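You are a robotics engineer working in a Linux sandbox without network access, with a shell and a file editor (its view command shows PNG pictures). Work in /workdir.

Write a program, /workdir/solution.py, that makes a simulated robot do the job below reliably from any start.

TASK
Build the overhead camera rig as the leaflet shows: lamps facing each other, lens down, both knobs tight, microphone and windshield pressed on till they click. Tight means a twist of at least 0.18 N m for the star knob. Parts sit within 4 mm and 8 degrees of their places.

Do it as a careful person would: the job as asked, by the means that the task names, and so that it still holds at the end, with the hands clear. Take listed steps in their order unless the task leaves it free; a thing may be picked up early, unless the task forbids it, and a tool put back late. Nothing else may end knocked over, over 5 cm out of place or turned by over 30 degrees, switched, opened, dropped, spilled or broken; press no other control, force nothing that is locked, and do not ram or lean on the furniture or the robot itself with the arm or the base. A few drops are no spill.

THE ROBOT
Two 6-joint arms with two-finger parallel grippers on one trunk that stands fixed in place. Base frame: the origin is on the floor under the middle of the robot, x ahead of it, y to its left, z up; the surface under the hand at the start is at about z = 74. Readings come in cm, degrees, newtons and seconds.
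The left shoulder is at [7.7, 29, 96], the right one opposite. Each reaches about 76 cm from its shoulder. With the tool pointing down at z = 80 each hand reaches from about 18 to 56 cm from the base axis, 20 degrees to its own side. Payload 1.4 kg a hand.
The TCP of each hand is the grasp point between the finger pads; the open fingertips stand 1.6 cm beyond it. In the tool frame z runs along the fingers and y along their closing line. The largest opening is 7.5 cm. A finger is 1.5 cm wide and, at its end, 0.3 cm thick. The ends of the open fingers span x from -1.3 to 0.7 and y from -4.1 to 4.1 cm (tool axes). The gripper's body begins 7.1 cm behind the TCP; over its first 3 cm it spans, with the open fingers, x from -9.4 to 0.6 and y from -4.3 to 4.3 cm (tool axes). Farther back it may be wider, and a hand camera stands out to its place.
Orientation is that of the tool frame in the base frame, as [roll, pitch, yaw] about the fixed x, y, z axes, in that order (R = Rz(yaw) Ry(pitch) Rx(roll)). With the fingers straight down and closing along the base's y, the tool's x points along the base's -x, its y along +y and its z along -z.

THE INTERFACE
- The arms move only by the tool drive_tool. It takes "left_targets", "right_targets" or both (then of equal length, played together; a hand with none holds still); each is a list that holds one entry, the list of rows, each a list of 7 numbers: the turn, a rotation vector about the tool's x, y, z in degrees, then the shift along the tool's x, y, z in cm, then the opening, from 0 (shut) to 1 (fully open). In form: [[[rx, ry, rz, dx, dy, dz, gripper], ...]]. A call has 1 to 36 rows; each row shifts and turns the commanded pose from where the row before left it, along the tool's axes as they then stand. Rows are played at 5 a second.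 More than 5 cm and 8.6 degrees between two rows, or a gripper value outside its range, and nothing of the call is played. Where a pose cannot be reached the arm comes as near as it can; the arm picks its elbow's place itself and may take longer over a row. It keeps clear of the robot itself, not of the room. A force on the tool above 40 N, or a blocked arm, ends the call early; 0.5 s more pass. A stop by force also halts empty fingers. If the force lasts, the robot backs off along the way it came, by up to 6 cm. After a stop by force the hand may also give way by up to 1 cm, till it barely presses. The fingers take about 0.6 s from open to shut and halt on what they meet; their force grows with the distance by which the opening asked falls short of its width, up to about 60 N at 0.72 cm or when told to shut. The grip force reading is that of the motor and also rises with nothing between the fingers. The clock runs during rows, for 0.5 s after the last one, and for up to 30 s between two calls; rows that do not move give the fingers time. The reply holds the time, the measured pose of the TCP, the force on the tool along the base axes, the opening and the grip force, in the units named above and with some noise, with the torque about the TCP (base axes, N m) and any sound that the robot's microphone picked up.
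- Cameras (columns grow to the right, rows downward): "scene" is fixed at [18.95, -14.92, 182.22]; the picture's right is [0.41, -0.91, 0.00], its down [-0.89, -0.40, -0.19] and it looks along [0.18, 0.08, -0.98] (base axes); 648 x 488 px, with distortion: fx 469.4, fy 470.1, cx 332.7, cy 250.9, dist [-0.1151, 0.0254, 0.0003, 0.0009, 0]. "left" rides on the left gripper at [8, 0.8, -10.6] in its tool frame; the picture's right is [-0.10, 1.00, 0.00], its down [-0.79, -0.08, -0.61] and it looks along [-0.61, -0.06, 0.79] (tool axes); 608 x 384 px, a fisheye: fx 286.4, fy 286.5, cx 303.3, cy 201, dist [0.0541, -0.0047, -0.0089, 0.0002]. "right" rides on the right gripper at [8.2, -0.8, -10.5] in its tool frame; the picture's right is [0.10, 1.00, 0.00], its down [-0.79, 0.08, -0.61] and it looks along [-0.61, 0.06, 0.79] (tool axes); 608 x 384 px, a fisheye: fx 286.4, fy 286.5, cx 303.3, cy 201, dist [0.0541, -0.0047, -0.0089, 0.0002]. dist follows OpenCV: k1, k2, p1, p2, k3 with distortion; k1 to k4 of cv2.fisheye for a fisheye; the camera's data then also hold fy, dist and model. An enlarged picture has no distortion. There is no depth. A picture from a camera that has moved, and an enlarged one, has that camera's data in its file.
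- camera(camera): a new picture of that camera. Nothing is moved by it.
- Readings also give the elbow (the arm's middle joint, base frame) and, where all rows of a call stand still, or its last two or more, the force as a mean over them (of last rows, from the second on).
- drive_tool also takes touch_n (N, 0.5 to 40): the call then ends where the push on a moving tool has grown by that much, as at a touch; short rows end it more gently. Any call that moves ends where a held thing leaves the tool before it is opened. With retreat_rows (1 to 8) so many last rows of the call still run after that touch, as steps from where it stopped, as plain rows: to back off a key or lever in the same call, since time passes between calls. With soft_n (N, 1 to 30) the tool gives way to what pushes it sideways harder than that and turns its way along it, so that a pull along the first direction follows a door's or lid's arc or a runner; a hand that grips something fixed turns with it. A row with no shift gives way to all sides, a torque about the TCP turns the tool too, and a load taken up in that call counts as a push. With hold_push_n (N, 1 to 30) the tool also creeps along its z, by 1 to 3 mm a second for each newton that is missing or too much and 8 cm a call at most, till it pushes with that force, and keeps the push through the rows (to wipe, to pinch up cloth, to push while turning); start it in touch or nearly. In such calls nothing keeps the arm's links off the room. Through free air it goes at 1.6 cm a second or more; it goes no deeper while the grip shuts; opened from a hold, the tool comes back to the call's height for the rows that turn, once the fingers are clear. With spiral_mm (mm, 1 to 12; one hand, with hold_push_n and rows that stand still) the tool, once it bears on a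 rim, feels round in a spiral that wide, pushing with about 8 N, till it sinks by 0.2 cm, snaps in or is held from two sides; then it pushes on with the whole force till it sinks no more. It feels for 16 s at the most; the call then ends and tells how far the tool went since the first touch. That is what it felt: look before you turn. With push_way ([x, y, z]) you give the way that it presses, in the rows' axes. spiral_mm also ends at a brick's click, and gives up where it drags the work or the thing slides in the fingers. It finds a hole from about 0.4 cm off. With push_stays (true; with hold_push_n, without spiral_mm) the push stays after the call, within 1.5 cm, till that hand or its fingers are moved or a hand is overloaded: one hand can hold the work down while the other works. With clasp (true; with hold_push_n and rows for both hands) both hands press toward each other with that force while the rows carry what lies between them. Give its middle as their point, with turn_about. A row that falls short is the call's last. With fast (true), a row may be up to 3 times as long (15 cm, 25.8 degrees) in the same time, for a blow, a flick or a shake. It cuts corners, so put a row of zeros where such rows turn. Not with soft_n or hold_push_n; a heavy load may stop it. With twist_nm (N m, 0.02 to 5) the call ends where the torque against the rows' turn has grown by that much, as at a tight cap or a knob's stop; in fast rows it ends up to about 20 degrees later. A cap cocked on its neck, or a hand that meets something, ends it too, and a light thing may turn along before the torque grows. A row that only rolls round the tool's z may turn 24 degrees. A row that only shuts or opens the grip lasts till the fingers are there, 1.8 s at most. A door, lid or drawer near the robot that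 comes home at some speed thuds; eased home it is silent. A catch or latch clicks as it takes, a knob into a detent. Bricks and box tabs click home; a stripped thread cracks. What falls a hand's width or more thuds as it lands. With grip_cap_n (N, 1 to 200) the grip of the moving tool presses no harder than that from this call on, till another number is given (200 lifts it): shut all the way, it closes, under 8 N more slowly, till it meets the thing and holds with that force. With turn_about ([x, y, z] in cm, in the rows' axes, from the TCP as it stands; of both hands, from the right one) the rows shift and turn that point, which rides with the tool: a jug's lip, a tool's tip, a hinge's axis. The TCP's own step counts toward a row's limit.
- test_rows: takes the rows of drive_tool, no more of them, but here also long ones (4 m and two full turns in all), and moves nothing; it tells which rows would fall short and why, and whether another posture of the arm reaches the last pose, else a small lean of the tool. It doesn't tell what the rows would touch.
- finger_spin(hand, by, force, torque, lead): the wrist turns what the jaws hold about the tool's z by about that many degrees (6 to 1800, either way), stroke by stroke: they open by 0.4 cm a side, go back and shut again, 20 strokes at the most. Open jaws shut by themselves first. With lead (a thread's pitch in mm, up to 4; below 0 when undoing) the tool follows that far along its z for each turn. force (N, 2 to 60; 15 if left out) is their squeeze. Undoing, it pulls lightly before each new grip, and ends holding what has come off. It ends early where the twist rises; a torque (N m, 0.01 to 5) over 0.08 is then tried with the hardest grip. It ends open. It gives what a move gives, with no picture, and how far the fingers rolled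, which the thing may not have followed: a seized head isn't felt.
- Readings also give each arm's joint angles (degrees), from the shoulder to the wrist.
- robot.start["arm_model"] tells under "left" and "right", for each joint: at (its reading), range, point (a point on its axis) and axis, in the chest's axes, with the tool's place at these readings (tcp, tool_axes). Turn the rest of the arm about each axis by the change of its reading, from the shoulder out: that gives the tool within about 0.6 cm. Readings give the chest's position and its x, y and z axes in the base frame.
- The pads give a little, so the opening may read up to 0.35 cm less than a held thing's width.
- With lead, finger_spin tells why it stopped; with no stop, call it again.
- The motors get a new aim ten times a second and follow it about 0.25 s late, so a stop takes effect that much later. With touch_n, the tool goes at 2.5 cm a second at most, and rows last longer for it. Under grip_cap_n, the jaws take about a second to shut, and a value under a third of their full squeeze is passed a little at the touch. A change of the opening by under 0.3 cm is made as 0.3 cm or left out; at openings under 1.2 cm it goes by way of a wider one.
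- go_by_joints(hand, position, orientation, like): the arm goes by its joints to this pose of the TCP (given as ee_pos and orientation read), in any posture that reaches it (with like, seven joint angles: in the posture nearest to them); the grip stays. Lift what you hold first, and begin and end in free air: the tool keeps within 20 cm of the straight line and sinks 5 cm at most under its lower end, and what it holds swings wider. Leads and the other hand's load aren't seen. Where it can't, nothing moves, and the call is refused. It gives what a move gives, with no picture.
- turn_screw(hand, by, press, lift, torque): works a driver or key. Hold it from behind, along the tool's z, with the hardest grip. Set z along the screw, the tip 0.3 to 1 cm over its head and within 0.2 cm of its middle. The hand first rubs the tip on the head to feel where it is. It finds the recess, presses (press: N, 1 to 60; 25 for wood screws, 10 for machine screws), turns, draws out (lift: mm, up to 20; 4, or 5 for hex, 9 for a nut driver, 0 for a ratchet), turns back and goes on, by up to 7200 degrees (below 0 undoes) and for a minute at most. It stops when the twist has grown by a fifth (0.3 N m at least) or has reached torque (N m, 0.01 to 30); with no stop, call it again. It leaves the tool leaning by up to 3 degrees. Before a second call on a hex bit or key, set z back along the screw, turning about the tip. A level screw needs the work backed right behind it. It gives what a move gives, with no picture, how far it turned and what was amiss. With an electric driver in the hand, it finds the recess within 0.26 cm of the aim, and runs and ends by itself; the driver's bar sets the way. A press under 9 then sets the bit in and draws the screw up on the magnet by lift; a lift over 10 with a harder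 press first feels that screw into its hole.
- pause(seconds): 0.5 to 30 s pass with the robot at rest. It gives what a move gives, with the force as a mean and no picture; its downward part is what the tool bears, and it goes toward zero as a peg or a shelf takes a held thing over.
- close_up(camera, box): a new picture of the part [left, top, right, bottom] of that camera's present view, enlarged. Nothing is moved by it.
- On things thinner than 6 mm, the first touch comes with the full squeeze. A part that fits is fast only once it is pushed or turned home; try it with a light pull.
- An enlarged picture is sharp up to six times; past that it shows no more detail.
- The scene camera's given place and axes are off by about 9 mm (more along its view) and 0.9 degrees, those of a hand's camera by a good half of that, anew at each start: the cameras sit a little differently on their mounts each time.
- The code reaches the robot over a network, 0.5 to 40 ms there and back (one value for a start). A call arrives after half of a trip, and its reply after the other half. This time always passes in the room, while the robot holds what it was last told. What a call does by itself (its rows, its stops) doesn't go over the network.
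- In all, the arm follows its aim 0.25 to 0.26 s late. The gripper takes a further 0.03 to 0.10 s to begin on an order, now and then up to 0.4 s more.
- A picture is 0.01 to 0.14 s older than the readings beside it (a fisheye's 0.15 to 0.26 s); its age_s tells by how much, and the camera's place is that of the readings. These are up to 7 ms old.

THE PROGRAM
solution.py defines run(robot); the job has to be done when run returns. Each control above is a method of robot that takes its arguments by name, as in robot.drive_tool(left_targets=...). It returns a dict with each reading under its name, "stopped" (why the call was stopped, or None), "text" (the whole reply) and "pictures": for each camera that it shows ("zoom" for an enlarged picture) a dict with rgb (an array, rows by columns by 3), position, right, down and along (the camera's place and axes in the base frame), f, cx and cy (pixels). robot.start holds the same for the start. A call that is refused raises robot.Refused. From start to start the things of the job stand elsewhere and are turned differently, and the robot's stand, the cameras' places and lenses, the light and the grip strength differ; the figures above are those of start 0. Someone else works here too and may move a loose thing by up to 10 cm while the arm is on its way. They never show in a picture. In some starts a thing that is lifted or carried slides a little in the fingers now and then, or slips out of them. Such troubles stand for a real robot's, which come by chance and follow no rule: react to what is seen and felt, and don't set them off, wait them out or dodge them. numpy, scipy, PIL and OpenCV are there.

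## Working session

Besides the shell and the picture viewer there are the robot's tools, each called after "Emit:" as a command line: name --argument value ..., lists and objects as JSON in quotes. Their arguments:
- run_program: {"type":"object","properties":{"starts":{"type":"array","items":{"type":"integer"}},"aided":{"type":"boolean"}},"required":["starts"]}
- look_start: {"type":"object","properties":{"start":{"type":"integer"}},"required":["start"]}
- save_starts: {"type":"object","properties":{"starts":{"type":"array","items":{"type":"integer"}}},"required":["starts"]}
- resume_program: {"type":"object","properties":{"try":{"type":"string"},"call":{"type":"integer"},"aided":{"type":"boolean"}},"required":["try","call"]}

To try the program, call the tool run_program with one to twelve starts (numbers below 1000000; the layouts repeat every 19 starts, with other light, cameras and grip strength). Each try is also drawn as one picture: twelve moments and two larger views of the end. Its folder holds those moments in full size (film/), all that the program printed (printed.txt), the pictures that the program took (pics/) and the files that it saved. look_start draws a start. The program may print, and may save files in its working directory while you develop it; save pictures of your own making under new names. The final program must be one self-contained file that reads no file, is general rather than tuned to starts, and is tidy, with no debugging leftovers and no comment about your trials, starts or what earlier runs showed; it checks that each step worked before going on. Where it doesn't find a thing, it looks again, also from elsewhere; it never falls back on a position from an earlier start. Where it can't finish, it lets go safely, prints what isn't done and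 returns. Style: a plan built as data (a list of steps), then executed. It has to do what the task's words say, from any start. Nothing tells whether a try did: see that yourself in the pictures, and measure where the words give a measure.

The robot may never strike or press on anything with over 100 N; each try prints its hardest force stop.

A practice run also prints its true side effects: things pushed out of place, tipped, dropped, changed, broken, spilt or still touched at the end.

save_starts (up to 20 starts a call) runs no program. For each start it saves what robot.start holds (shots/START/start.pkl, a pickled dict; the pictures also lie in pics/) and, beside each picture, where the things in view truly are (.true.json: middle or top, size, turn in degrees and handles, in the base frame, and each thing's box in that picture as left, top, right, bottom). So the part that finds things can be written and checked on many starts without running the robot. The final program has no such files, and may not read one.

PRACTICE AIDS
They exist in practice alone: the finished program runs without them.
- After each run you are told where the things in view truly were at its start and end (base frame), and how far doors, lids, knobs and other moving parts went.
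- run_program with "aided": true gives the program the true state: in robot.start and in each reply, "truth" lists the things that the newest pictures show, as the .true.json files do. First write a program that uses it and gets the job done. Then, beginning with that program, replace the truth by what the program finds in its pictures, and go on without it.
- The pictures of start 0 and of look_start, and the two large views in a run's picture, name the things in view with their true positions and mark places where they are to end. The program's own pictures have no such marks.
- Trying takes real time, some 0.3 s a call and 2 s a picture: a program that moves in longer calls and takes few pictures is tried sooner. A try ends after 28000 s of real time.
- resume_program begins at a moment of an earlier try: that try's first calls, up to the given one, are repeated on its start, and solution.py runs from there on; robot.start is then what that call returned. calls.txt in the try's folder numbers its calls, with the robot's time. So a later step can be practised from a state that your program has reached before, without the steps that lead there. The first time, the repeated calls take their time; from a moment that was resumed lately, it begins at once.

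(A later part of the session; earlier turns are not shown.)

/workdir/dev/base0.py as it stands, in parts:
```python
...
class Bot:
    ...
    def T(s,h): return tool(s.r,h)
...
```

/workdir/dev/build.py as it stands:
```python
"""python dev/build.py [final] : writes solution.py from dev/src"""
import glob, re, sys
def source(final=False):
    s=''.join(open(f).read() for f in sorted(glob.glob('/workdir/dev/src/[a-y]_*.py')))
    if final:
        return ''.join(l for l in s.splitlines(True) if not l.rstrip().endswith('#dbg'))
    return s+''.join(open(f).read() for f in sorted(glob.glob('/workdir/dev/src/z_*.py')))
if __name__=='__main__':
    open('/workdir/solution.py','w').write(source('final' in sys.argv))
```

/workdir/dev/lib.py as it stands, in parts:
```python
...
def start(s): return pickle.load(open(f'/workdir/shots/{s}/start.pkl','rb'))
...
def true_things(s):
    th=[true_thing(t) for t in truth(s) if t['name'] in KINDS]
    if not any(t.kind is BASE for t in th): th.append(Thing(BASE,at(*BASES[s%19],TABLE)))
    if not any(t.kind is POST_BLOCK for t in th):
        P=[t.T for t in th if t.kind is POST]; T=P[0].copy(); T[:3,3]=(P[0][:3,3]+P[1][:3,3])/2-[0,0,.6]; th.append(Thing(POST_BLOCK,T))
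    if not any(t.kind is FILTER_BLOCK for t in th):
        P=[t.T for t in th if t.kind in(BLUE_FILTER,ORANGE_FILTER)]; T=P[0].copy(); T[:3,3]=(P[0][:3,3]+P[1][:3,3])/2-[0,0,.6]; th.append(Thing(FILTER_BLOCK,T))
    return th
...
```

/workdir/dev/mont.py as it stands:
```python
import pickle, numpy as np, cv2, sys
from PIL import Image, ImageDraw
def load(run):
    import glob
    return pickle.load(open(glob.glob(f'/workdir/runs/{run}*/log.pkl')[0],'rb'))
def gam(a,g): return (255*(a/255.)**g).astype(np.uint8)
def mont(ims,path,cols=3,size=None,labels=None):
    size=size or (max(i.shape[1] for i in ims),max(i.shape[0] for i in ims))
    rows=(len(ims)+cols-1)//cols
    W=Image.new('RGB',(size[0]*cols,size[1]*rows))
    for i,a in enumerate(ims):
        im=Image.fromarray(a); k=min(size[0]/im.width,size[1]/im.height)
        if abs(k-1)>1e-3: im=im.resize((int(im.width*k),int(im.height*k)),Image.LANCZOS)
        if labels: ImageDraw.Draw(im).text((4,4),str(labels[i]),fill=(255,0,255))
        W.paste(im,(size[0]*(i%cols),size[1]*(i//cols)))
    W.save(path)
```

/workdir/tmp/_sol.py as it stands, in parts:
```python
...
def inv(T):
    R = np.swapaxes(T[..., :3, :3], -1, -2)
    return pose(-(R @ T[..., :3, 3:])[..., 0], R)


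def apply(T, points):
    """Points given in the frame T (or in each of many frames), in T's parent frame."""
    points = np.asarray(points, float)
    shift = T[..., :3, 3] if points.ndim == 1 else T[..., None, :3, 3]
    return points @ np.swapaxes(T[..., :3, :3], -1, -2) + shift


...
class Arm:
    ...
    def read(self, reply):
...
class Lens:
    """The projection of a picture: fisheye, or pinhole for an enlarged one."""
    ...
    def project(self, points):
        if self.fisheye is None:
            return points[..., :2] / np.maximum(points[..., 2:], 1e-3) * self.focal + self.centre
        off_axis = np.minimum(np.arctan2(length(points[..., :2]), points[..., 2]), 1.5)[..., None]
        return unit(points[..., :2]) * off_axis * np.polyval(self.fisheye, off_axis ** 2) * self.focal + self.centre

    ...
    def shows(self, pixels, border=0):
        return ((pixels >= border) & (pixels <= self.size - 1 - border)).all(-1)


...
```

```bash
cd /workdir; cat dev/src/f_plan.py dev/src/z_debug.py dev/lib.py tmp/t2.py
```

```text
# ---------------------------------------------------------------------------------- planning

PEDESTAL = Shape(black=[box((-10, 16.5), 96, (78, 86.3))] + twice([lathe((6.5, 86), (6.5, 101), sides=8)], 6, 30))
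CELLS = np.arange(0, 100.0), np.arange(-85, 85.0), np.arange(0, 50.0) + TABLE
APPROACH = 4.5      # the hand comes in and leaves along its fingers from this far
SPARE = 1.8         # the fingers open this much wider than a part to take it
RELEASE = 1.0       # and this much to let it go
LIFT = 3.0          # a part is lifted straight up at least this far
HOVER = 0.8         # and lined up this far above its seat's mouth
STOPOVER_COST = 1.5


class Scene:
    """All that the arms have to keep clear of."""

    def __init__(self, arms):
        self.arms, self.things = arms, []
        self.clutter = np.full([len(axis) for axis in CELLS], 50.0)
        self.free_table = np.ones(self.clutter.shape[:2], bool)

    def distance(self, points, ignore=(), within=5.0):
        """The distance from points to the nearest fixed or loose thing, where it is less than `within`."""
        cell = (points - [axis[0] for axis in CELLS]).T
        nearest = ndimage.map_coordinates(self.clutter, cell, order=1, mode='nearest')
        shapes = [(t.world, t.shape) for t in self.things if not any(t.rides_on(other) for other in ignore)]
        for T, shape in shapes + [(np.eye(4), PEDESTAL)]:
            corners = apply(T, shape.bounds)
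            low, high = corners.min(0), corners.max(0)
            near = True
            for axis in range(3):
                near = near & (np.abs(points[:, axis] - (low + high)[axis] / 2) < (high - low)[axis] / 2 + within)
            if near.any():
                nearest[near] = np.minimum(nearest[near], shape.distance(apply(inv(T), points[near])))
        return nearest

    def clearance(self, arm, q, gap, ignore=(), load=None):
        """The least distance between the arm and anything else, for each set of joint angles (3 cm at most)."""
        balls = arm.balls(q, gap, load)
        points, radii = balls[..., :3].reshape(-1, 3), balls[..., 3].ravel()
        nearest = np.minimum(self.distance(points, [*ignore, arm.tool], radii + 3), points[:, 2] - TABLE) - radii
        nearest = nearest.reshape(balls.shape[:-1]).min(-1)
        coarse = balls[..., ::3, None, :]
        for other in self.arms:
            if other is not arm:
                bulk = other.bulk()
                apart = length(coarse[..., :3] - bulk[:, :3]) - coarse[..., 3] - bulk[:, 3] - 2
                nearest = np.minimum(nearest, apart.min((-1, -2)))
        return np.minimum(nearest, 3)

    def rate(self, arm, T, gap, ways, ignore):
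        """The cost of working at each tool pose in T; infinite where it can't be done.

        `ways` lead from T to further poses that have to be free as well."""
        lean = angle_between(T[:, :3, 2], -UP)
        slant = np.abs(90 - angle_between(T[:, :3, 1], UP))
        cost = np.where((lean < 100) & (slant < 16), lean / 60 + slant / 6, np.inf)
        gap = np.minimum(np.broadcast_to(gap, cost.shape), FULL_GAP)
        room, clear = np.full(len(T), 90.0), np.full(len(T), 3.0)
        stations = [T] + [way(T) for way in ways]
        for poses in stations:
            live = np.isfinite(cost)
            room[live] = np.minimum(room[live], arm.slack(arm.solve(poses[live])))
            cost[room < 2] = np.inf
        for poses in stations:
            live = np.flatnonzero(np.isfinite(cost))
            for some in np.array_split(live, len(live) // 1500 + 1) if len(live) else ():
                clear[some] = np.minimum(clear[some], self.clearance(arm, arm.solve(poses[some]), gap[some], ignore))
            cost[clear < .08] = np.inf
        return cost + 8 / np.maximum(room, 1) + .3 / np.maximum(clear, .01)


def backed(distance):
    return lambda T: T @ at(z=-distance)


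def raised(height):
    return lambda T: at(z=height) @ T


def swung(axis, angle):
    """Turns poses about the z axis of the frame `axis`."""
    return lambda T: axis @ rz(angle) @ inv(axis) @ T


@dataclass
class Options:
    """For each hold of a part: what it costs one arm at one place, and the tool's pose for it."""
    cost: np.ndarray
    tool: np.ndarray


def rate_holds(scene, arm, thing, poses, ways, spare, chosen=slice(None), extra=0.0):
    """Rates the (chosen) holds of a thing at the best of several like poses, which may cost extra."""
    G, width, _ = [a[chosen] for a in thing.kind.holds]
    T = combine(poses, G)
    ways = [*ways, backed(APPROACH / 2), backed(APPROACH)]
    cost = scene.rate(arm, T, np.tile(width, len(poses)) + spare, ways, [thing]).reshape(len(poses), -1)
    cost += np.reshape(extra, (-1, 1))
    return Options(cost.min(0), T.reshape(len(poses), -1, 4, 4)[cost.argmin(0), np.arange(len(G))])


def rate_picks(scene, arm, thing, askew=False):
    """Rates the holds of a thing where it lies; if `askew`, also those that swing it round as the fingers shut."""
    poses, extra = thing.world @ thing.kind.symmetries, 0.0
    if askew:
        middle = pose(apply(thing.world, thing.shape.middle))
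        if thing.parent is None:
            turns = [(rz(a), abs(a) / 4) for a in (0, 10, -10, 20, -20)]
        else:
            turns = [(rz(0), 0)] + [(turn(axis, a), 2) for axis in range(3) for a in (5, -5)]
        extra = np.repeat([cost for _, cost in turns], len(poses))
        poses = combine([middle @ R @ inv(middle) for R, _ in turns], poses)
    return rate_holds(scene, arm, thing, poses, [raised(LIFT)], SPARE, extra=extra)


def seat_poses(kind, seat):
    return seat @ (rz(np.arange(0, 360, 15)) if kind is KNOB else kind.symmetries)


def seat_ways(kind, seat):
    """Where else the hand has to get with a part at its seat: above it, and round with a knob."""
    return [raised(kind.depth + HOVER)] + [swung(seat, -a) for a in (30, 60) if kind is KNOB]


def rate_seats(scene, arm, thing, seat):
    return rate_holds(scene, arm, thing, seat_poses(thing.kind, seat), seat_ways(thing.kind, seat), RELEASE)


def free_spots(scene, thing, count=9):
    """Places on the table or on the rig's mat with room for a thing, spread over where the arms work well."""
    rig = next(t for t in scene.things if t.kind is BASE)
    spots = grid(np.arange(22, 56, 2), np.arange(-48, 49, 2), [TABLE]).reshape(-1, 3)
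    spots = np.vstack([spots, apply(rig.world, [-.6, 0, 1.66])])
    size = thing.shape.radius
    ring = apply(rz(np.arange(0, 360, 30)), [size + 1.5, 0, 0])
    cells = np.round((spots[:, None] + ring)[..., :2] - [CELLS[0][0], CELLS[1][0]]).astype(int)
    on_table = scene.free_table[cells[..., 0], cells[..., 1]].all(1)
    room = scene.distance(spots + .8 * UP, [thing], 12) - size
    room[-1] = scene.distance(spots[-1:] + 2 * UP, [thing, rig], 12)[0] - size if size < 4.5 else 0
    from_arm = np.hypot(spots[:, 0] - 6, np.abs(spots[:, 1]) - 30)
    merit = np.where(on_table & (room > 2), np.minimum(room, 7) - np.abs(from_arm - 35) / 4, -np.inf)
    chosen = []
    while len(chosen) < count and np.isfinite(merit.max()):
        chosen.append(spots[merit.argmax()])
        merit[length(spots - chosen[-1]) < 9] = -np.inf
    return chosen


def stopovers(scene, thing):
    """Poses in which a thing can be set down to be taken anew."""
    kind = thing.kind
    rests = [R for R in kind.rests if R is kind.rests[0] or R[2, 2] > .99] if kind.squeeze > 30 else []
    poses = []
    for spot in free_spots(scene, thing):
        for R in rests:
            period = 360 / kind.folds if R[2, 2] > .99 else 360
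            poses += [pose(spot) @ rz(yaw) @ R for yaw in np.arange(0, period, 30)]
    return poses


def shortlist(cost, count=24):
    """The indices of a spread of the cheaper finite costs."""
    order = np.argsort(cost)[:np.isfinite(cost).sum()]
    return order[np.unique((np.linspace(0, 1, count) ** 2 * (len(order) - 1)).astype(int))] if len(order) else order


def cheapest_at(scene, thing, poses, costs, spare):
    """For each pose of a thing: the least of the given costs per arm and hold plus the cost of using it there."""
    best = np.full(len(poses), np.inf), [None] * len(poses)
    for arm, cost in costs.items():
        chosen = shortlist(cost)
        if not len(chosen):
            continue
        G, width, _ = [a[chosen] for a in thing.kind.holds]
        turns = thing.kind.symmetries[::3 if thing.kind.round else 1]
        T = combine(combine(poses, turns), G)
        total = scene.rate(arm, T, np.resize(width, len(T)) + spare, [raised(LIFT), backed(APPROACH)], [thing])
        total = total.reshape(len(poses), len(turns), -1).min(1) + cost[chosen]
        for i in np.flatnonzero(total.min(1) < best[0]):
            best[0][i], best[1][i] = total[i].min(), (arm, chosen[total[i].argmin()])
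    return best


@dataclass
class Leg:
    """One carry: the arm, its hold of the part, where it takes it, and a stopover unless it ends in the seat."""
    cost: float
    arm: Arm = None
    hold: np.ndarray = None
    width: float = 0
    pick: np.ndarray = None
    stopover: np.ndarray = None


def plan_carry(scene, thing, seat, by_then=nullcontext, direct=True):
    """The first leg of the best way to bring a thing to its seat. `by_then` gives the scene for the last leg."""
    G, width, hold_cost = thing.kind.holds
    with by_then():
        seats = {arm: rate_seats(scene, arm, thing, seat).cost + hold_cost for arm in scene.arms}
    best = Leg(np.inf)
    for askew in (False, True):
        picks = {arm: rate_picks(scene, arm, thing, askew) for arm in scene.arms}
        for arm in scene.arms if direct else ():
            total = picks[arm].cost + seats[arm]
            i = total.argmin()
            if total[i] < best.cost:
                best = Leg(total[i], arm, G[i], width[i], picks[arm].tool[i])
        least = min(p.cost.min() for p in picks.values()) + min(c.min() for c in seats.values())
        poses = stopovers(scene, thing) if least + STOPOVER_COST + 2 < best.cost else []
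        if poses:
            there, how = cheapest_at(scene, thing, poses, {a: picks[a].cost + hold_cost for a in picks}, RELEASE)
            poses, how, there = zip(*[row for row in zip(poses, how, there) if row[1]]) if any(how) else ([], [], [])
        if poses:
            with by_then():
                total = there + cheapest_at(scene, thing, poses, seats, SPARE)[0] + STOPOVER_COST
            k = total.argmin()
            if total[k] < best.cost:
                arm, i = how[k]
                best = Leg(total[k], arm, G[i], width[i], picks[arm].tool[i], poses[k])
        if np.isfinite(best.cost) and (best.cost < least + 12):
            break
    return best


def draw(view, things, others=(), g=.7, k=1):
    im = (255 * (view.rgb / 255.) ** g).astype(np.uint8)
    im = cv2.resize(im, None, fx=k, fy=k, interpolation=cv2.INTER_CUBIC)
    for thing in things:
        e = view.edges(thing, [*things, *others], 4 / k)
        if not e: continue
        e.match(.05)
        for p, o, w in zip(e.pixels, e.misses(), e.weight):
            cv2.circle(im, tuple(((p + .5) * k * 16 - 8).astype(int)), 14, (0, 60, 255) if abs(o) < 2.2 * e.noise and w > .2 else (255, 0, 0), -1, cv2.LINE_AA, 4)
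    return im
import sys, pickle, time, json
sys.path[:0]=['/workdir/dev','/workdir/tmp']
from build import source
open('/workdir/tmp/_sol.py','w').write(source())
exec(compile(source(),'/workdir/tmp/_sol.py','exec'))
exec(open('/workdir/dev/mont.py').read())
from truth import truth
np.set_printoptions(precision=2,suppress=True,linewidth=190)
def start(s): return pickle.load(open(f'/workdir/shots/{s}/start.pkl','rb'))
KINDS={'square post':POST,'video lamp':LAMP,'orange filter':ORANGE_FILTER,'blue filter':BLUE_FILTER,'cross bar':BAR,'camera cradle':CRADLE,'little camera':CAMERA,'star knob':KNOB,'microphone':MICROPHONE,'windshield':WINDSHIELD,'rig base':BASE,'filter block':FILTER_BLOCK,'post block':POST_BLOCK}
BASES={5:(41.5,4),11:(51.5,-6),16:(46.5,-6)}
def true_thing(t):
    k=KINDS[t['name']]; c=t['centre']; y=t['yaw']
    if k is MICROPHONE and t['tilt']>45: T=at(c[0],c[1],TABLE)@rz(y+177)@k.rests[0]
    elif k is WINDSHIELD and t['tilt']>45: T=at(c[0],c[1],TABLE)@rz(y)@k.rests[0]
    else: T=at(c[0],c[1],t['foot_top_z'][0])@rz(y+{LAMP:180,BASE:90}.get(k,0))
    return Thing(k,T)
def true_things(s):
    th=[true_thing(t) for t in truth(s) if t['name'] in KINDS]
    if not any(t.kind is BASE for t in th): th.append(Thing(BASE,at(*BASES[s%19],TABLE)))
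    if not any(t.kind is POST_BLOCK for t in th):
        P=[t.T for t in th if t.kind is POST]; T=P[0].copy(); T[:3,3]=(P[0][:3,3]+P[1][:3,3])/2-[0,0,.6]; th.append(Thing(POST_BLOCK,T))
    if not any(t.kind is FILTER_BLOCK for t in th):
        P=[t.T for t in th if t.kind in(BLUE_FILTER,ORANGE_FILTER)]; T=P[0].copy(); T[:3,3]=(P[0][:3,3]+P[1][:3,3])/2-[0,0,.6]; th.append(Thing(FILTER_BLOCK,T))
    return th
exec(open('/workdir/dev/shapefit.py').read())
def start_view(s,n):
    C={**pickle.load(open('/workdir/tmp/camsa.pkl','rb')),**pickle.load(open('/workdir/tmp/camsb.pkl','rb'))}
    st=start(s); a=Arm(n,st); a.camera.T=C[s,n][2]; v=View(st['pictures'][n],a).freeze(); v.camera.T=C[s,n][0]; v.good=C[s,n][1]
    return v
exec(open('/workdir/dev/lib.py').read())
F=at(0,.82,4.1); LR=at(-5.5,-12,1.65); LL=at(-5.5,12,1.65)@rz(180); B=at(1.94,0,16.65)@rz(90)
STEPS=[(MICROPHONE,at(6.75,-7,1.65)),(WINDSHIELD,at(6.75,-7,5.45)),(LAMP,LR),(LAMP,LL),(BLUE_FILTER,LR@F),(ORANGE_FILTER,LL@F),(POST,at(1.94,-13,1.65)),(POST,at(1.94,13,1.65)),(BAR,B),(KNOB,at(1.94,-13,17.65)),(KNOB,at(1.94,13,17.65)),(CRADLE,B),(CAMERA,B@at(z=.4))]
TH=float(__import__('os').environ.get('TH',0))
for s in map(int,sys.argv[1:]):
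    st=start(s); A=[Arm(n,st) for n in('left','right')]
    for a in A: a.errors[:]=0; a.q=np.array([-10,-25,95,70,90,0.]); a.correct(a.true_pose(a.q))
    sc=Scene(A); sc.things=true_things(s); rig=[t for t in sc.things if t.kind is BASE][0]
    sc.free_table[:int(rig.T[0,3]-22)]=False; sc.free_table[:,:int(rig.T[1,3]-54+85)]=False
    for t in sc.things:
        if t.kind in(POST,BLUE_FILTER,ORANGE_FILTER): t.attach([b for b in sc.things if b.kind is (POST_BLOCK if t.kind is POST else FILTER_BLOCK)][0])
    print('==',s,rig.T[:2,3]); t0=time.time()
    for k,seat in STEPS:
        goal=rig.T@seat
        c=[t for t in sc.things if t.kind is k and not t.built_in]; th=min(c,key=lambda t:t.world[1,3])
        out=f'{k.name} {th.world[:2,3].round()} {seat[1,3]:.0f}:'; t1=time.time(); show=False
        for n in range(3):
            L=plan_carry(sc,th,goal)
            if L.cost>TH: show=True
            if L.arm is None: out+=' NONE'; break
            out+=f' {L.arm.name[0]} {L.cost:.1f} w{L.width} lean {angle_between(L.pick[:3,2],-UP):.0f}'
            if L.stopover is None: out+=f'/{angle_between(L.hold[:3,2],-UP):.0f}'; break
            out+=f' via {L.stopover[:3,3].round()}{"up" if L.stopover[2,2]>.9 else ""} >'; th.parent=None; th.T=L.stopover
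        if show: print(out,f'{time.time()-t1:.0f}s')
        th.parent=None; th.T=goal; th.built_in=True
    print(time.time()-t0)
```

View /workdir/start0/pics/000_scene.png

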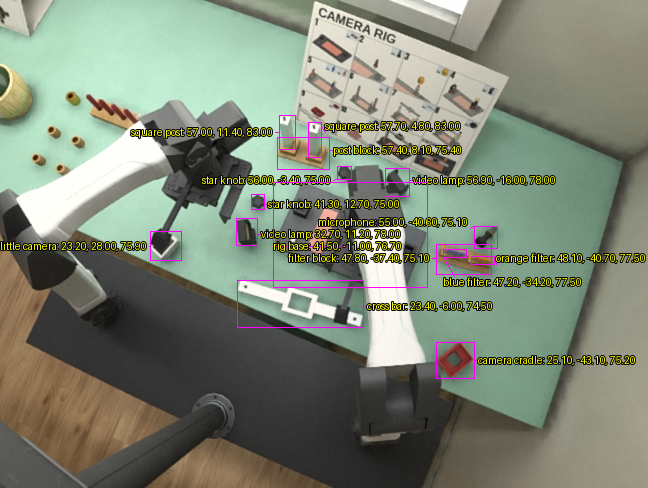

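```bash
cd /workdir; cat dev/base0.py; cat dev/build.py dev/mont.py tmp/truth.py; cat tmp/t5.py
```

```text
import numpy as np, cv2, pickle, time
from scipy.spatial.transform import Rotation as Rot
np.set_printoptions(precision=2,suppress=True,linewidth=170)

def pose(p=(0,0,0),R=None):
    T=np.eye(4); T[:3,3]=p
    if R is not None: T[:3,:3]=R
    return T
def rot(v): return cv2.Rodrigues(np.radians(np.asarray(v,float)))[0]
def rotvec(R): return Rot.from_matrix(R).as_rotvec(degrees=True)
def rx(a): return pose(R=rot([a,0,0]))
def ry(a): return pose(R=rot([0,a,0]))
def rz(a): return pose(R=rot([0,0,a]))
def inv(T): return pose(-T[:3,:3].T@T[:3,3],T[:3,:3].T)
def apply(T,P): return np.asarray(P,float)@T[:3,:3].T+T[:3,3]
DOWN=pose(R=np.diag([-1.,1,-1]))
SIDE={'left':1,'right':-1}
LO=np.array([-148,-88,2,-88,2,-118.]);HI=np.array([173,118,175,88,178,118.])
def fk(h,q):
    s=SIDE[h]
    T=pose([6,30*s,96])@rz(-s*q[0])@pose([2,0,0])@ry(q[1])@pose([0,0,26.4])@ry(q[2]-90)@pose([24.5,0,6])@ry(q[3])@pose([7.4,0,0])@rz(s*(q[4]-90))@rx(-s*q[5])
    return T@pose([16.63,0,-4.4])@ry(90)
def ik(h,T):
    s=SIDE[h]
    W=apply(T,[-4.4,0,-16.63])-[6,30*s,96]
    a=np.degrees(np.arctan2(W[1],W[0]))
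    R=rot([0,0,-a])@T[:3,:3]@rot([0,-90,0])
    p,y,r=Rot.from_matrix(R).as_euler('YZX',degrees=True)
    if p<-60: p+=360
    u=np.hypot(W[0],W[1])-2-7.4*np.cos(np.radians(p)); v=W[2]+7.4*np.sin(np.radians(p))
    L1,L2=26.4,np.hypot(24.5,6); d2=u*u+v*v
    c=(d2-L1*L1-L2*L2)/(2*L1*L2)
    if abs(c)>1: return None
    e=np.arccos(c)
    q1=np.degrees(np.arctan2(u,v)-np.arctan2(L2*np.sin(e),L1+L2*np.cos(e)))
    q2=np.degrees(e+np.arctan2(6,24.5))
    return np.array([-s*a,q1,q2,p-q1-(q2-90),90+s*y,-s*r])
def margin(h,T):
    q=ik(h,T)
    if q is None: return -99
    return min((q-LO).min(),(HI-q).min(),q[2]-24)
def tool(r,h): return pose(r[h+'_ee_pos'],Rot.from_euler('xyz',r[h+'_orientation'],degrees=True).as_matrix())
def joints(r,h): return np.delete(np.array(r[h+'_joint angles']),2)
def campose(p): 
    return pose(p['position'],Rot.from_matrix(np.array([p['right'],p['down'],p['along']]).T).as_matrix())
def project(p,P,T=None):
    X=apply(inv(campose(p) if T is None else T),np.atleast_2d(P))
    x=X[:,:2]/X[:,2:]
    m=p.get('model')
    if m=='fisheye':
        r=np.linalg.norm(X[:,:2],axis=1)+1e-12; th=np.arctan2(r,X[:,2]); k=p['dist']
        x=X[:,:2]*(th*(1+k[0]*th**2+k[1]*th**4+k[2]*th**6+k[3]*th**8)/r)[:,None]
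    elif m=='radial':
        k=p['dist']; r2=(x*x).sum(1); g=1+k[0]*r2+k[1]*r2**2+k[4]*r2**3
        x=np.c_[x[:,0]*g+2*k[2]*x[:,0]*x[:,1]+k[3]*(r2+2*x[:,0]**2),x[:,1]*g+k[2]*(r2+2*x[:,1]**2)+2*k[3]*x[:,0]*x[:,1]]
    return x*[p['f'],p.get('fy',p['f'])]+[p['cx'],p['cy']]
class Bot:
    def __init__(s,robot):
        s.robot=robot; s.r=robot.start; s.grip={'left':1,'right':1}; s.log=[]
        s.lens=robot.start['pictures']
        s.mount={h:inv(tool(s.r,h))@campose(s.lens[h]) for h in SIDE}
    def T(s,h): return tool(s.r,h)
    def rows(s,h,path,**kw):
        cur=s.T(h); rows=[]
        for T in path:
            D=inv(cur)@T; rows.append([*rotvec(D[:3,:3]),*D[:3,3],s.grip[h]]); cur=T
        for i in range(0,len(rows),36):
            s.r=s.robot.drive_tool(**{h+'_targets':[[[float(x) for x in r] for r in rows[i:i+36]]]},**kw)
            if s.r['stopped']: print('STOP',s.r['stopped']); break
        return s.r
    def line(s,h,T,step=3,**kw):
        A=s.T(h); w=rotvec(A[:3,:3].T@T[:3,:3]); n=int(max(np.linalg.norm(T[:3,3]-A[:3,3])/step,np.linalg.norm(w)/8))+1
        return s.rows(h,[pose(A[:3,3]+(T[:3,3]-A[:3,3])*t,A[:3,:3]@rot(w*t)) for t in np.arange(1,n+1)/n],**kw)
    def jmove(s,h,T):
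        q0=ik(h,s.T(h)); q1=ik(h,T)
        n=1
        while True:
            P=[fk(h,q0+(q1-q0)*t) for t in np.arange(0,n+1)/n]
            D=[inv(a)@b for a,b in zip(P,P[1:])]
            if max(np.linalg.norm(d[:3,3]) for d in D)<4.5 and max(np.linalg.norm(rotvec(d[:3,:3])) for d in D)<8.3: break
            n+=1
        return s.rows(h,P[1:])
    def setgrip(s,h,g,**kw):
        s.grip[h]=g; s.r=s.robot.drive_tool(**{h+'_targets':[[[0,0,0,0,0,0,g]]]},**kw); return s.r
    def rec(s,p,tag,cam):
        s.log.append(dict(tag=tag,cam=cam,pic=p,r={k:v for k,v in s.r.items() if k not in('pictures','arm_model')}))
        return p
    def shot(s,c,tag=''): return s.rec(s.robot.camera(camera=c)['pictures'][c],tag,c)
    def zoom(s,c,P,tag='',pad=5):
        T=None if c=='scene' else s.T(c)@s.mount[c]
        uv=project(s.lens[c],P,T); H,W=s.lens[c]['rgb'].shape[:2]
        a=np.maximum(uv.min(0)-pad,0); b=np.minimum(uv.max(0)+pad,[W,H])
        return s.rec(s.robot.close_up(camera=c,box=[int(a[0]),int(a[1]),int(b[0]),int(b[1])])['pictures']['zoom'],tag,c)
    def save(s): pickle.dump(s.log,open('log.pkl','wb'))
def cube(c,r): return np.array(c)+r*np.array([[i,j,k] for i in(-1,1) for j in(-1,1) for k in(-1,1)])
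def best_pose(h,p,yaw_rel=0,pitches=range(0,-61,-5),off=(0,0,0)):
    a=np.degrees(np.arctan2(p[1]-30*SIDE[h],p[0]-6))
    for pit in pitches:
        T=pose(p)@rz(a)@ry(pit)@rz(yaw_rel)@DOWN@pose(-np.array(off,float))
        if margin(h,T)>3: return T
"""python dev/build.py [final] : writes solution.py from dev/src"""
import glob, re, sys
def source(final=False):
    s=''.join(open(f).read() for f in sorted(glob.glob('/workdir/dev/src/[a-y]_*.py')))
    if final:
        return ''.join(l for l in s.splitlines(True) if not l.rstrip().endswith('#dbg'))
    return s+''.join(open(f).read() for f in sorted(glob.glob('/workdir/dev/src/z_*.py')))
if __name__=='__main__':
    open('/workdir/solution.py','w').write(source('final' in sys.argv))
import pickle, numpy as np, cv2, sys
from PIL import Image, ImageDraw
def load(run):
    import glob
    return pickle.load(open(glob.glob(f'/workdir/runs/{run}*/log.pkl')[0],'rb'))
def gam(a,g): return (255*(a/255.)**g).astype(np.uint8)
def mont(ims,path,cols=3,size=None,labels=None):
    size=size or (max(i.shape[1] for i in ims),max(i.shape[0] for i in ims))
    rows=(len(ims)+cols-1)//cols
    W=Image.new('RGB',(size[0]*cols,size[1]*rows))
    for i,a in enumerate(ims):
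        im=Image.fromarray(a); k=min(size[0]/im.width,size[1]/im.height)
        if abs(k-1)>1e-3: im=im.resize((int(im.width*k),int(im.height*k)),Image.LANCZOS)
        if labels: ImageDraw.Draw(im).text((4,4),str(labels[i]),fill=(255,0,255))
        W.paste(im,(size[0]*(i%cols),size[1]*(i//cols)))
    W.save(path)
import json, glob
def truth(s):
    out=[]
    for c in ['scene','left','right']:
        for t in json.load(open(f'/workdir/shots/{s}/pics/000_{c}.true.json'))['things']:
            if not any(o['name']==t['name'] and o['centre']==t['centre'] for o in out): out.append(t)
    return out
exec(open('/workdir/dev/lib.py').read())
par=dict(z0=1.5,f0=.6,b0=-.7,i0=0,o0=.19,z1=-1.6,f1=.87,b1=-3.2,i1=0,j1=.07,o1=.66,f2=.95,b2=-7,i2=.28,j2=.33,o2=2.53,g=0)
L=load('005'); F=[l for l in L if l['tag']=='fingers']; gaps=sorted({round(l['r'][l['cam']+'_finger_gap'],2) for l in F}|{7.49})
print(gaps)
def build(p):
    sec=[np.array([[p['f0'],p['i0'],p['z0']],[p['f0'],p['o0'],p['z0']],[p['b0'],p['i0'],p['z0']],[p['b0'],p['o0'],p['z0']]])]
    for k,z in(('1',p['z1']),('2',-6.2)):
        sec.append(np.array([[p['f'+k],p['i'+k],z],[p['f'+k],p['o'+k],z],[p['b'+k],p['j'+k],z],[p['b'+k],p['o'+k],z]]))
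    return {g:Shape(black=twice([np.vstack(sec[:2]),np.vstack(sec[1:])],y=max(g,.02)/2)) for g in gaps}
jobs=[];M=[]
for s in range(19):
  for n in('left','right'):
    st=start(s); a=Arm(n,st); v=View(st['pictures'][n],a); M0=a.camera.T; pr={a.camera:spread(a.camera,(.3,.3,.6),.4,a.camera.world)}
    fit([v],[a.fingers],[],pr,(1.6,1,.6,.4,.2,.1,.05)); a.fingers.key=7.49; views=[v]; th=[a.fingers]
    jobs.append((views,th,[],pr,a,M0))
    if s==8:
        for l in F:
            if l['cam']!=n: continue
            b=Arm(n,st); g=round(l['r'][n+'_finger_gap'],2); b.camera=a.camera; b.fingers=Frame(np.eye(4),a.tool); b.fingers.key=g; b.palm=Frame(np.eye(4),a.tool,palm_shape(g))
            w=View(l['pic'],b); w.edges=(lambda w,f,e:lambda t,o,sp=5:e(t,[],sp) if t is f else None)(w,b.fingers,w.edges); views.append(w); th.append(b.fingers)
        v.edges=(lambda f,e:lambda t,o,sp=5:e(t,[],sp) if t is f else None)(a.fingers,v.edges)
# priors must be centred on the given mount
import copy
def run(names):
    J=[]
    for views,th,o,pr,a,M0 in jobs: J.append((views,th,o,pr))
    src=open('/workdir/dev/shapefit.py').read().replace("starts=[{f:f.T for f in j[3]} for j in jobs]","starts=STARTS")
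    g=dict(globals(),STARTS=[{j[4].camera:j[5]} for j in jobs]); exec(src,g); g['shapefit'](J,par,names,build,(.15,.15,.1,.1,.05,.05))
    D=np.array([delta(j[5],j[4].camera.T) for j in jobs]); print(D.mean(0),D.std(0))
run('z0 f0 b0 o0 z1 f1 b1 i1 j1 o1 f2 b2 i2 j2 o2'.split())
j=jobs[16]; mont([draw(v,[t],g=.45) for v,t in list(zip(j[0],j[1]))[1:]],'tmp/a.png',cols=4,size=(480,400))
```

```bash
cd /workdir; cat > tmp/t7.py <<'E'
exec(open('/workdir/dev/lib.py').read())
ims=[]
for s in range(19):
    st=start(s); p=st['pictures']['scene']; 
    th=true_things(s); L=Lens(p); P=np.array([t.T[:3,3] for t in th]); uv=L.project(apply(inv(L.given_pose),P))
    print(s,np.round(p['position']),np.round(p['along'],2),p['rgb'].shape,round(p['f']),p.get('model'),'out',(~L.shows(uv,10)).sum(), P[:,:2].min(0).round(),P[:,:2].max(0).round())
    ims.append(p['rgb'])
mont([ims[i] for i in (1,3,5,8,11,12,14,17,18)],'tmp/a.png',3,(480,360))
E
python tmp/t7.py
```

```text
0 [ 19. -15. 182.] [ 0.18  0.08 -0.98] (488, 648, 3) 469 radial out 0 [ 23. -43.] [58. 28.]
1 [ -4. -40. 160.] [ 0.43  0.44 -0.79] (488, 648, 3) 466 radial out 0 [ 29. -36.] [62. 32.]
2 [ -6. -15. 210.] [ 0.36 -0.03 -0.93] (488, 648, 3) 601 radial out 0 [ 33. -61.] [66. 21.]
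3 [  2. 137. 176.] [ 0.21 -0.8  -0.57] (488, 648, 3) 601 radial out 0 [ 30. -38.] [60. 36.]
4 [-49.  86. 212.] [ 0.47 -0.49 -0.73] (488, 648, 3) 601 radial out 0 [ 23. -53.] [57. 36.]
5 [  1.  -8. 181.] [ 0.31  0.2  -0.93] (488, 648, 3) 472 radial out 0 [ 26. -34.] [61. 52.]
6 [-19. 103. 113.] [ 0.44 -0.88 -0.2 ] (488, 648, 3) 601 radial out 0 [ 31. -53.] [55. 28.]
7 [ 25. -37. 172.] [ 0.11  0.34 -0.93] (488, 648, 3) 433 radial out 0 [ 25. -45.] [60. 29.]
8 [ -2.  78. 111.] [ 0.43 -0.85 -0.3 ] (488, 648, 3) 571 radial out 0 [ 31. -51.] [73. 36.]
9 [-12.  98. 217.] [ 0.31 -0.54 -0.78] (488, 648, 3) 601 radial out 0 [ 29. -40.] [64. 42.]
10 [ 21. -42. 179.] [ 0.21  0.34 -0.92] (488, 648, 3) 444 radial out 0 [ 29. -48.] [59. 34.]
11 [ 24.  57. 166.] [ 0.19 -0.55 -0.81] (488, 648, 3) 580 radial out 1 [ 32. -41.] [66. 37.]
12 [ 14.  59. 143.] [ 0.33 -0.67 -0.66] (488, 648, 3) 543 radial out 0 [ 25. -51.] [64. 28.]
13 [ 11. -51. 165.] [ 0.33  0.47 -0.82] (488, 648, 3) 466 radial out 0 [ 29. -45.] [64. 40.]
14 [  6.  67. 194.] [ 0.22 -0.53 -0.82] (488, 648, 3) 601 radial out 0 [ 25. -53.] [64. 27.]
15 [  6.  -3. 182.] [ 0.27  0.02 -0.96] (488, 648, 3) 509 radial out 0 [ 20. -41.] [56. 35.]
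16 [  2.   4. 182.] [ 0.43 -0.01 -0.9 ] (488, 648, 3) 483 radial out 0 [ 31. -50.] [60. 36.]
17 [ 22.  62. 158.] [ 0.2  -0.62 -0.76] (488, 648, 3) 596 radial out 0 [ 36. -39.] [77. 33.]
18 [ 29.  68. 141.] [ 0.21 -0.73 -0.65] (488, 648, 3) 494 radial out 0 [ 36. -48.] [71. 34.]
```

View /workdir/tmp/a.png

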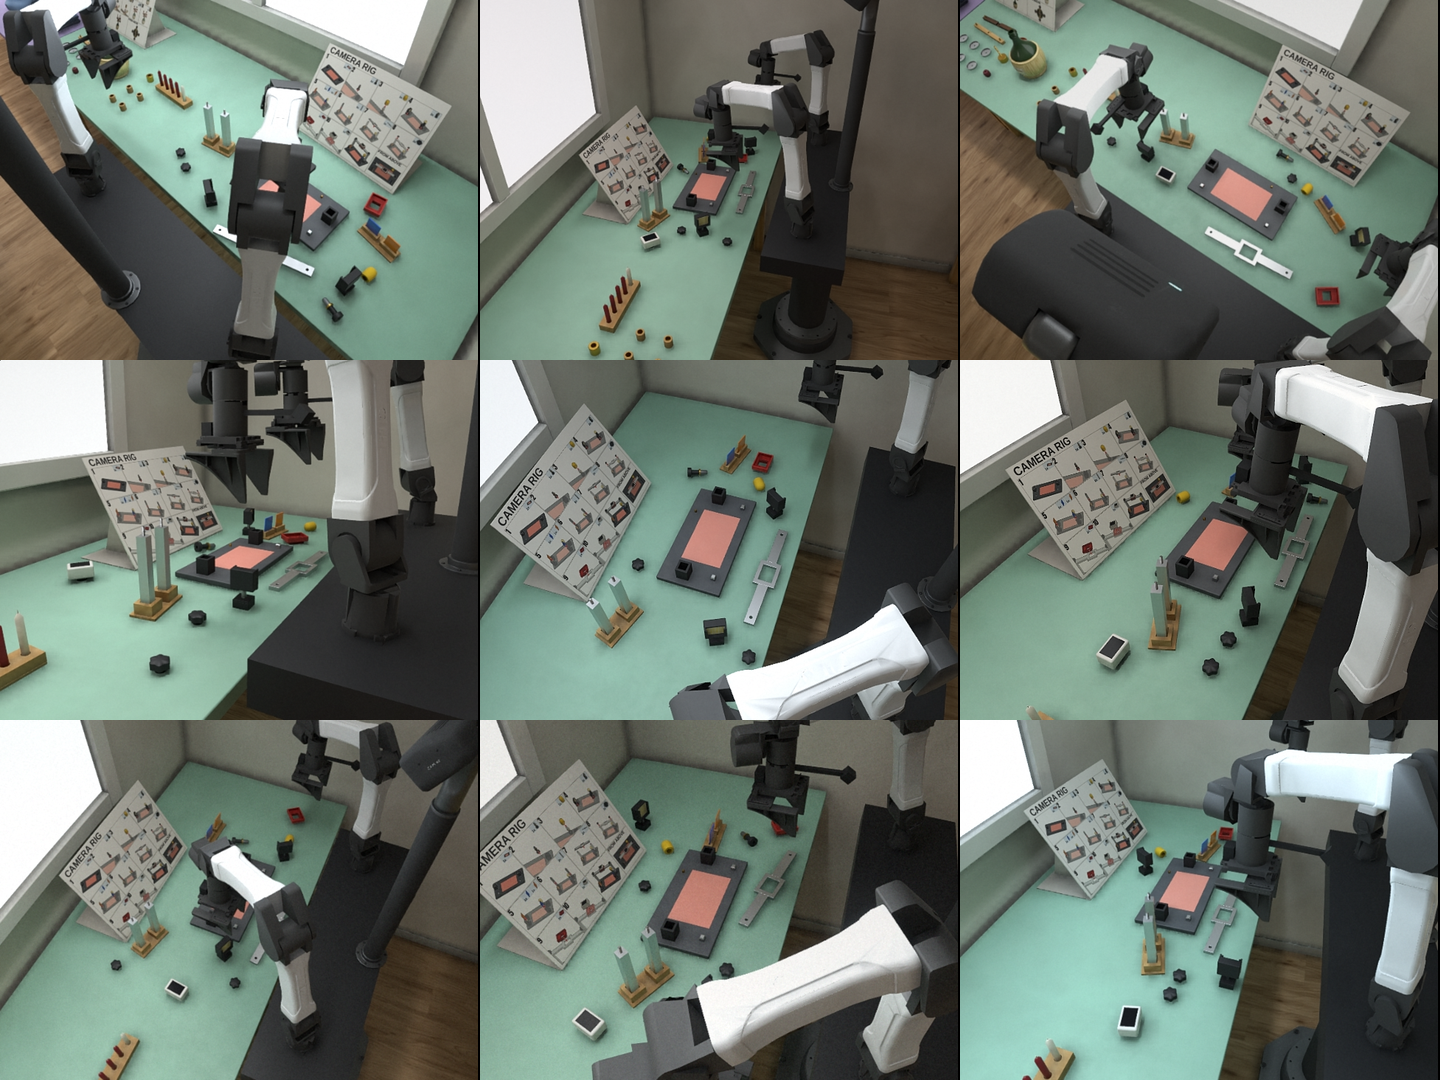

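```bash
cd /workdir; cat > tmp/t8.py <<'E'
exec(open('/workdir/dev/lib.py').read())
L=load('005')
for l in L:
    if l['tag']=='fingers': print(l['cam'],l['r'][l['cam']+'_finger_gap'],l['r'][l['cam']+'_grasp_force'])
l=L[-1]; print({k:v for k,v in l['pic'].items() if k!='rgb'}); print({k:v for k,v in l['r'].items() if k!='truth'})
E
python tmp/t8.py; grep -n "setgrip" dev/exp2.py; head -20 runs/005_start8/calls.txt | cut -c1-200
```

```text
right 7.5 0.1
right 7.5 0.1
right 4.5 0.1
right 4.5 0.1
right 2.3 0.0
right 2.3 0.0
right 0.0 43.1
right 0.0 43.1
left 7.5 0.0
left 7.5 0.0
left 4.5 0.2
left 4.5 0.2
left 2.3 0.0
left 2.3 0.0
left 0.0 43.5
left 0.0 43.5
{'position': array([ 24.1 ,  12.71, 111.27]), 'right': array([0.79, 0.62, 0.01]), 'down': array([ 0.41, -0.53,  0.74]), 'along': array([ 0.46, -0.58, -0.67]), 'f': 2268.1, 'cx': 314.5, 'cy': 275.4, 'age_s': 0.177}
{'stopped': None, 'text': 'time_s: 272.4\nleft_ee_pos: [30.14, 5.11, 102.24]\nleft_orientation: [-179.6, 10.3, 133.7]\nleft_force: [-0.9, 1.7, -1.2]\nleft_mean force: [-1.21, 1.09, -1.27]\nleft_torque: [0.0, 0.01, -0.01]\nleft_finger_gap: 0.0\nleft_grasp_force: 43.5\nleft_joint angles: [45.7, 17.9, 0.0, 73.2, 78.6, 89.5, -0.6]\nleft_elbow: [13.1, 22.81, 121.11]\nright_ee_pos: [21.84, -48.2, 100.0]\nright_orientation: [-179.8, 0.0, 132.3]\nright_force: [1.3, -1.4, 0.8]\nright_mean force: [1.03, -1.12, 0.88]\nright_torque: [0.01, 0.04, 0.05]\nright_finger_gap: 7.48\nright_grasp_force: 0.1\nright_joint angles: [-48.7, 3.0, 0.0, 97.0, 80.0, 90.2, -1.0]\nright_elbow: [8.21, -32.5, 122.42]\nchest position: [-0.0, 0.01, 96.01]\nchest axes: [[1.0, 0.0, 0.0], [0.0, 1.0, 0.0], [0.0, 0.0, 1.0]]', 'time_s': 272.4, 'left_ee_pos': [30.14, 5.11, 102.24], 'left_orientation': [-179.6, 10.3, 133.7], 'left_force': [-0.9, 1.7,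 -1.2], 'left_mean force': [-1.21, 1.09, -1.27], 'left_torque': [0.0, 0.01, -0.01], 'left_finger_gap': 0.0, 'left_grasp_force': 43.5, 'left_joint angles': [45.7, 17.9, 0.0, 73.2, 78.6, 89.5, -0.6], 'left_elbow': [13.1, 22.81, 121.11], 'right_ee_pos': [21.84, -48.2, 100.0], 'right_orientation': [-179.8, 0.0, 132.3], 'right_force': [1.3, -1.4, 0.8], 'right_mean force': [1.03, -1.12, 0.88], 'right_torque': [0.01, 0.04, 0.05], 'right_finger_gap': 7.48, 'right_grasp_force': 0.1, 'right_joint angles': [-48.7, 3.0, 0.0, 97.0, 80.0, 90.2, -1.0], 'right_elbow': [8.21, -32.5, 122.42], 'chest position': [-0.0, 0.01, 96.01], 'chest axes': [[1.0, 0.0, 0.0], [0.0, 1.0, 0.0], [0.0, 0.0, 1.0]]}
10:            b.jmove('left',T); b.setgrip('left',g)
13:    b.setgrip('left',1)
41:            b.setgrip(h,g); b.r=robot.pause(seconds=.5); b.shot(h,'fingers'); b.zoom(h,apply(b.T(h),[[0,g*4+1,1],[0,-g*4-1,1],[0,0,-2]]),'fingers')
42:        b.setgrip(h,1)
1 2.4 s drive_tool
2 3.7 s drive_tool
3 5.1 s drive_tool
4 5.8 s drive_tool
5 5.8 s close_up
6 5.8 s close_up
7 6.5 s drive_tool
8 7.8 s drive_tool
9 7.8 s close_up
10 10.8 s drive_tool
11 12.3 s drive_tool
12 12.3 s close_up
13 12.3 s close_up
14 17.3 s drive_tool
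15 18.0 s drive_tool
16 18.0 s close_up
17 18.0 s close_up
18 18.7 s drive_tool
19 20.0 s drive_tool
20 20.0 s close_up
```

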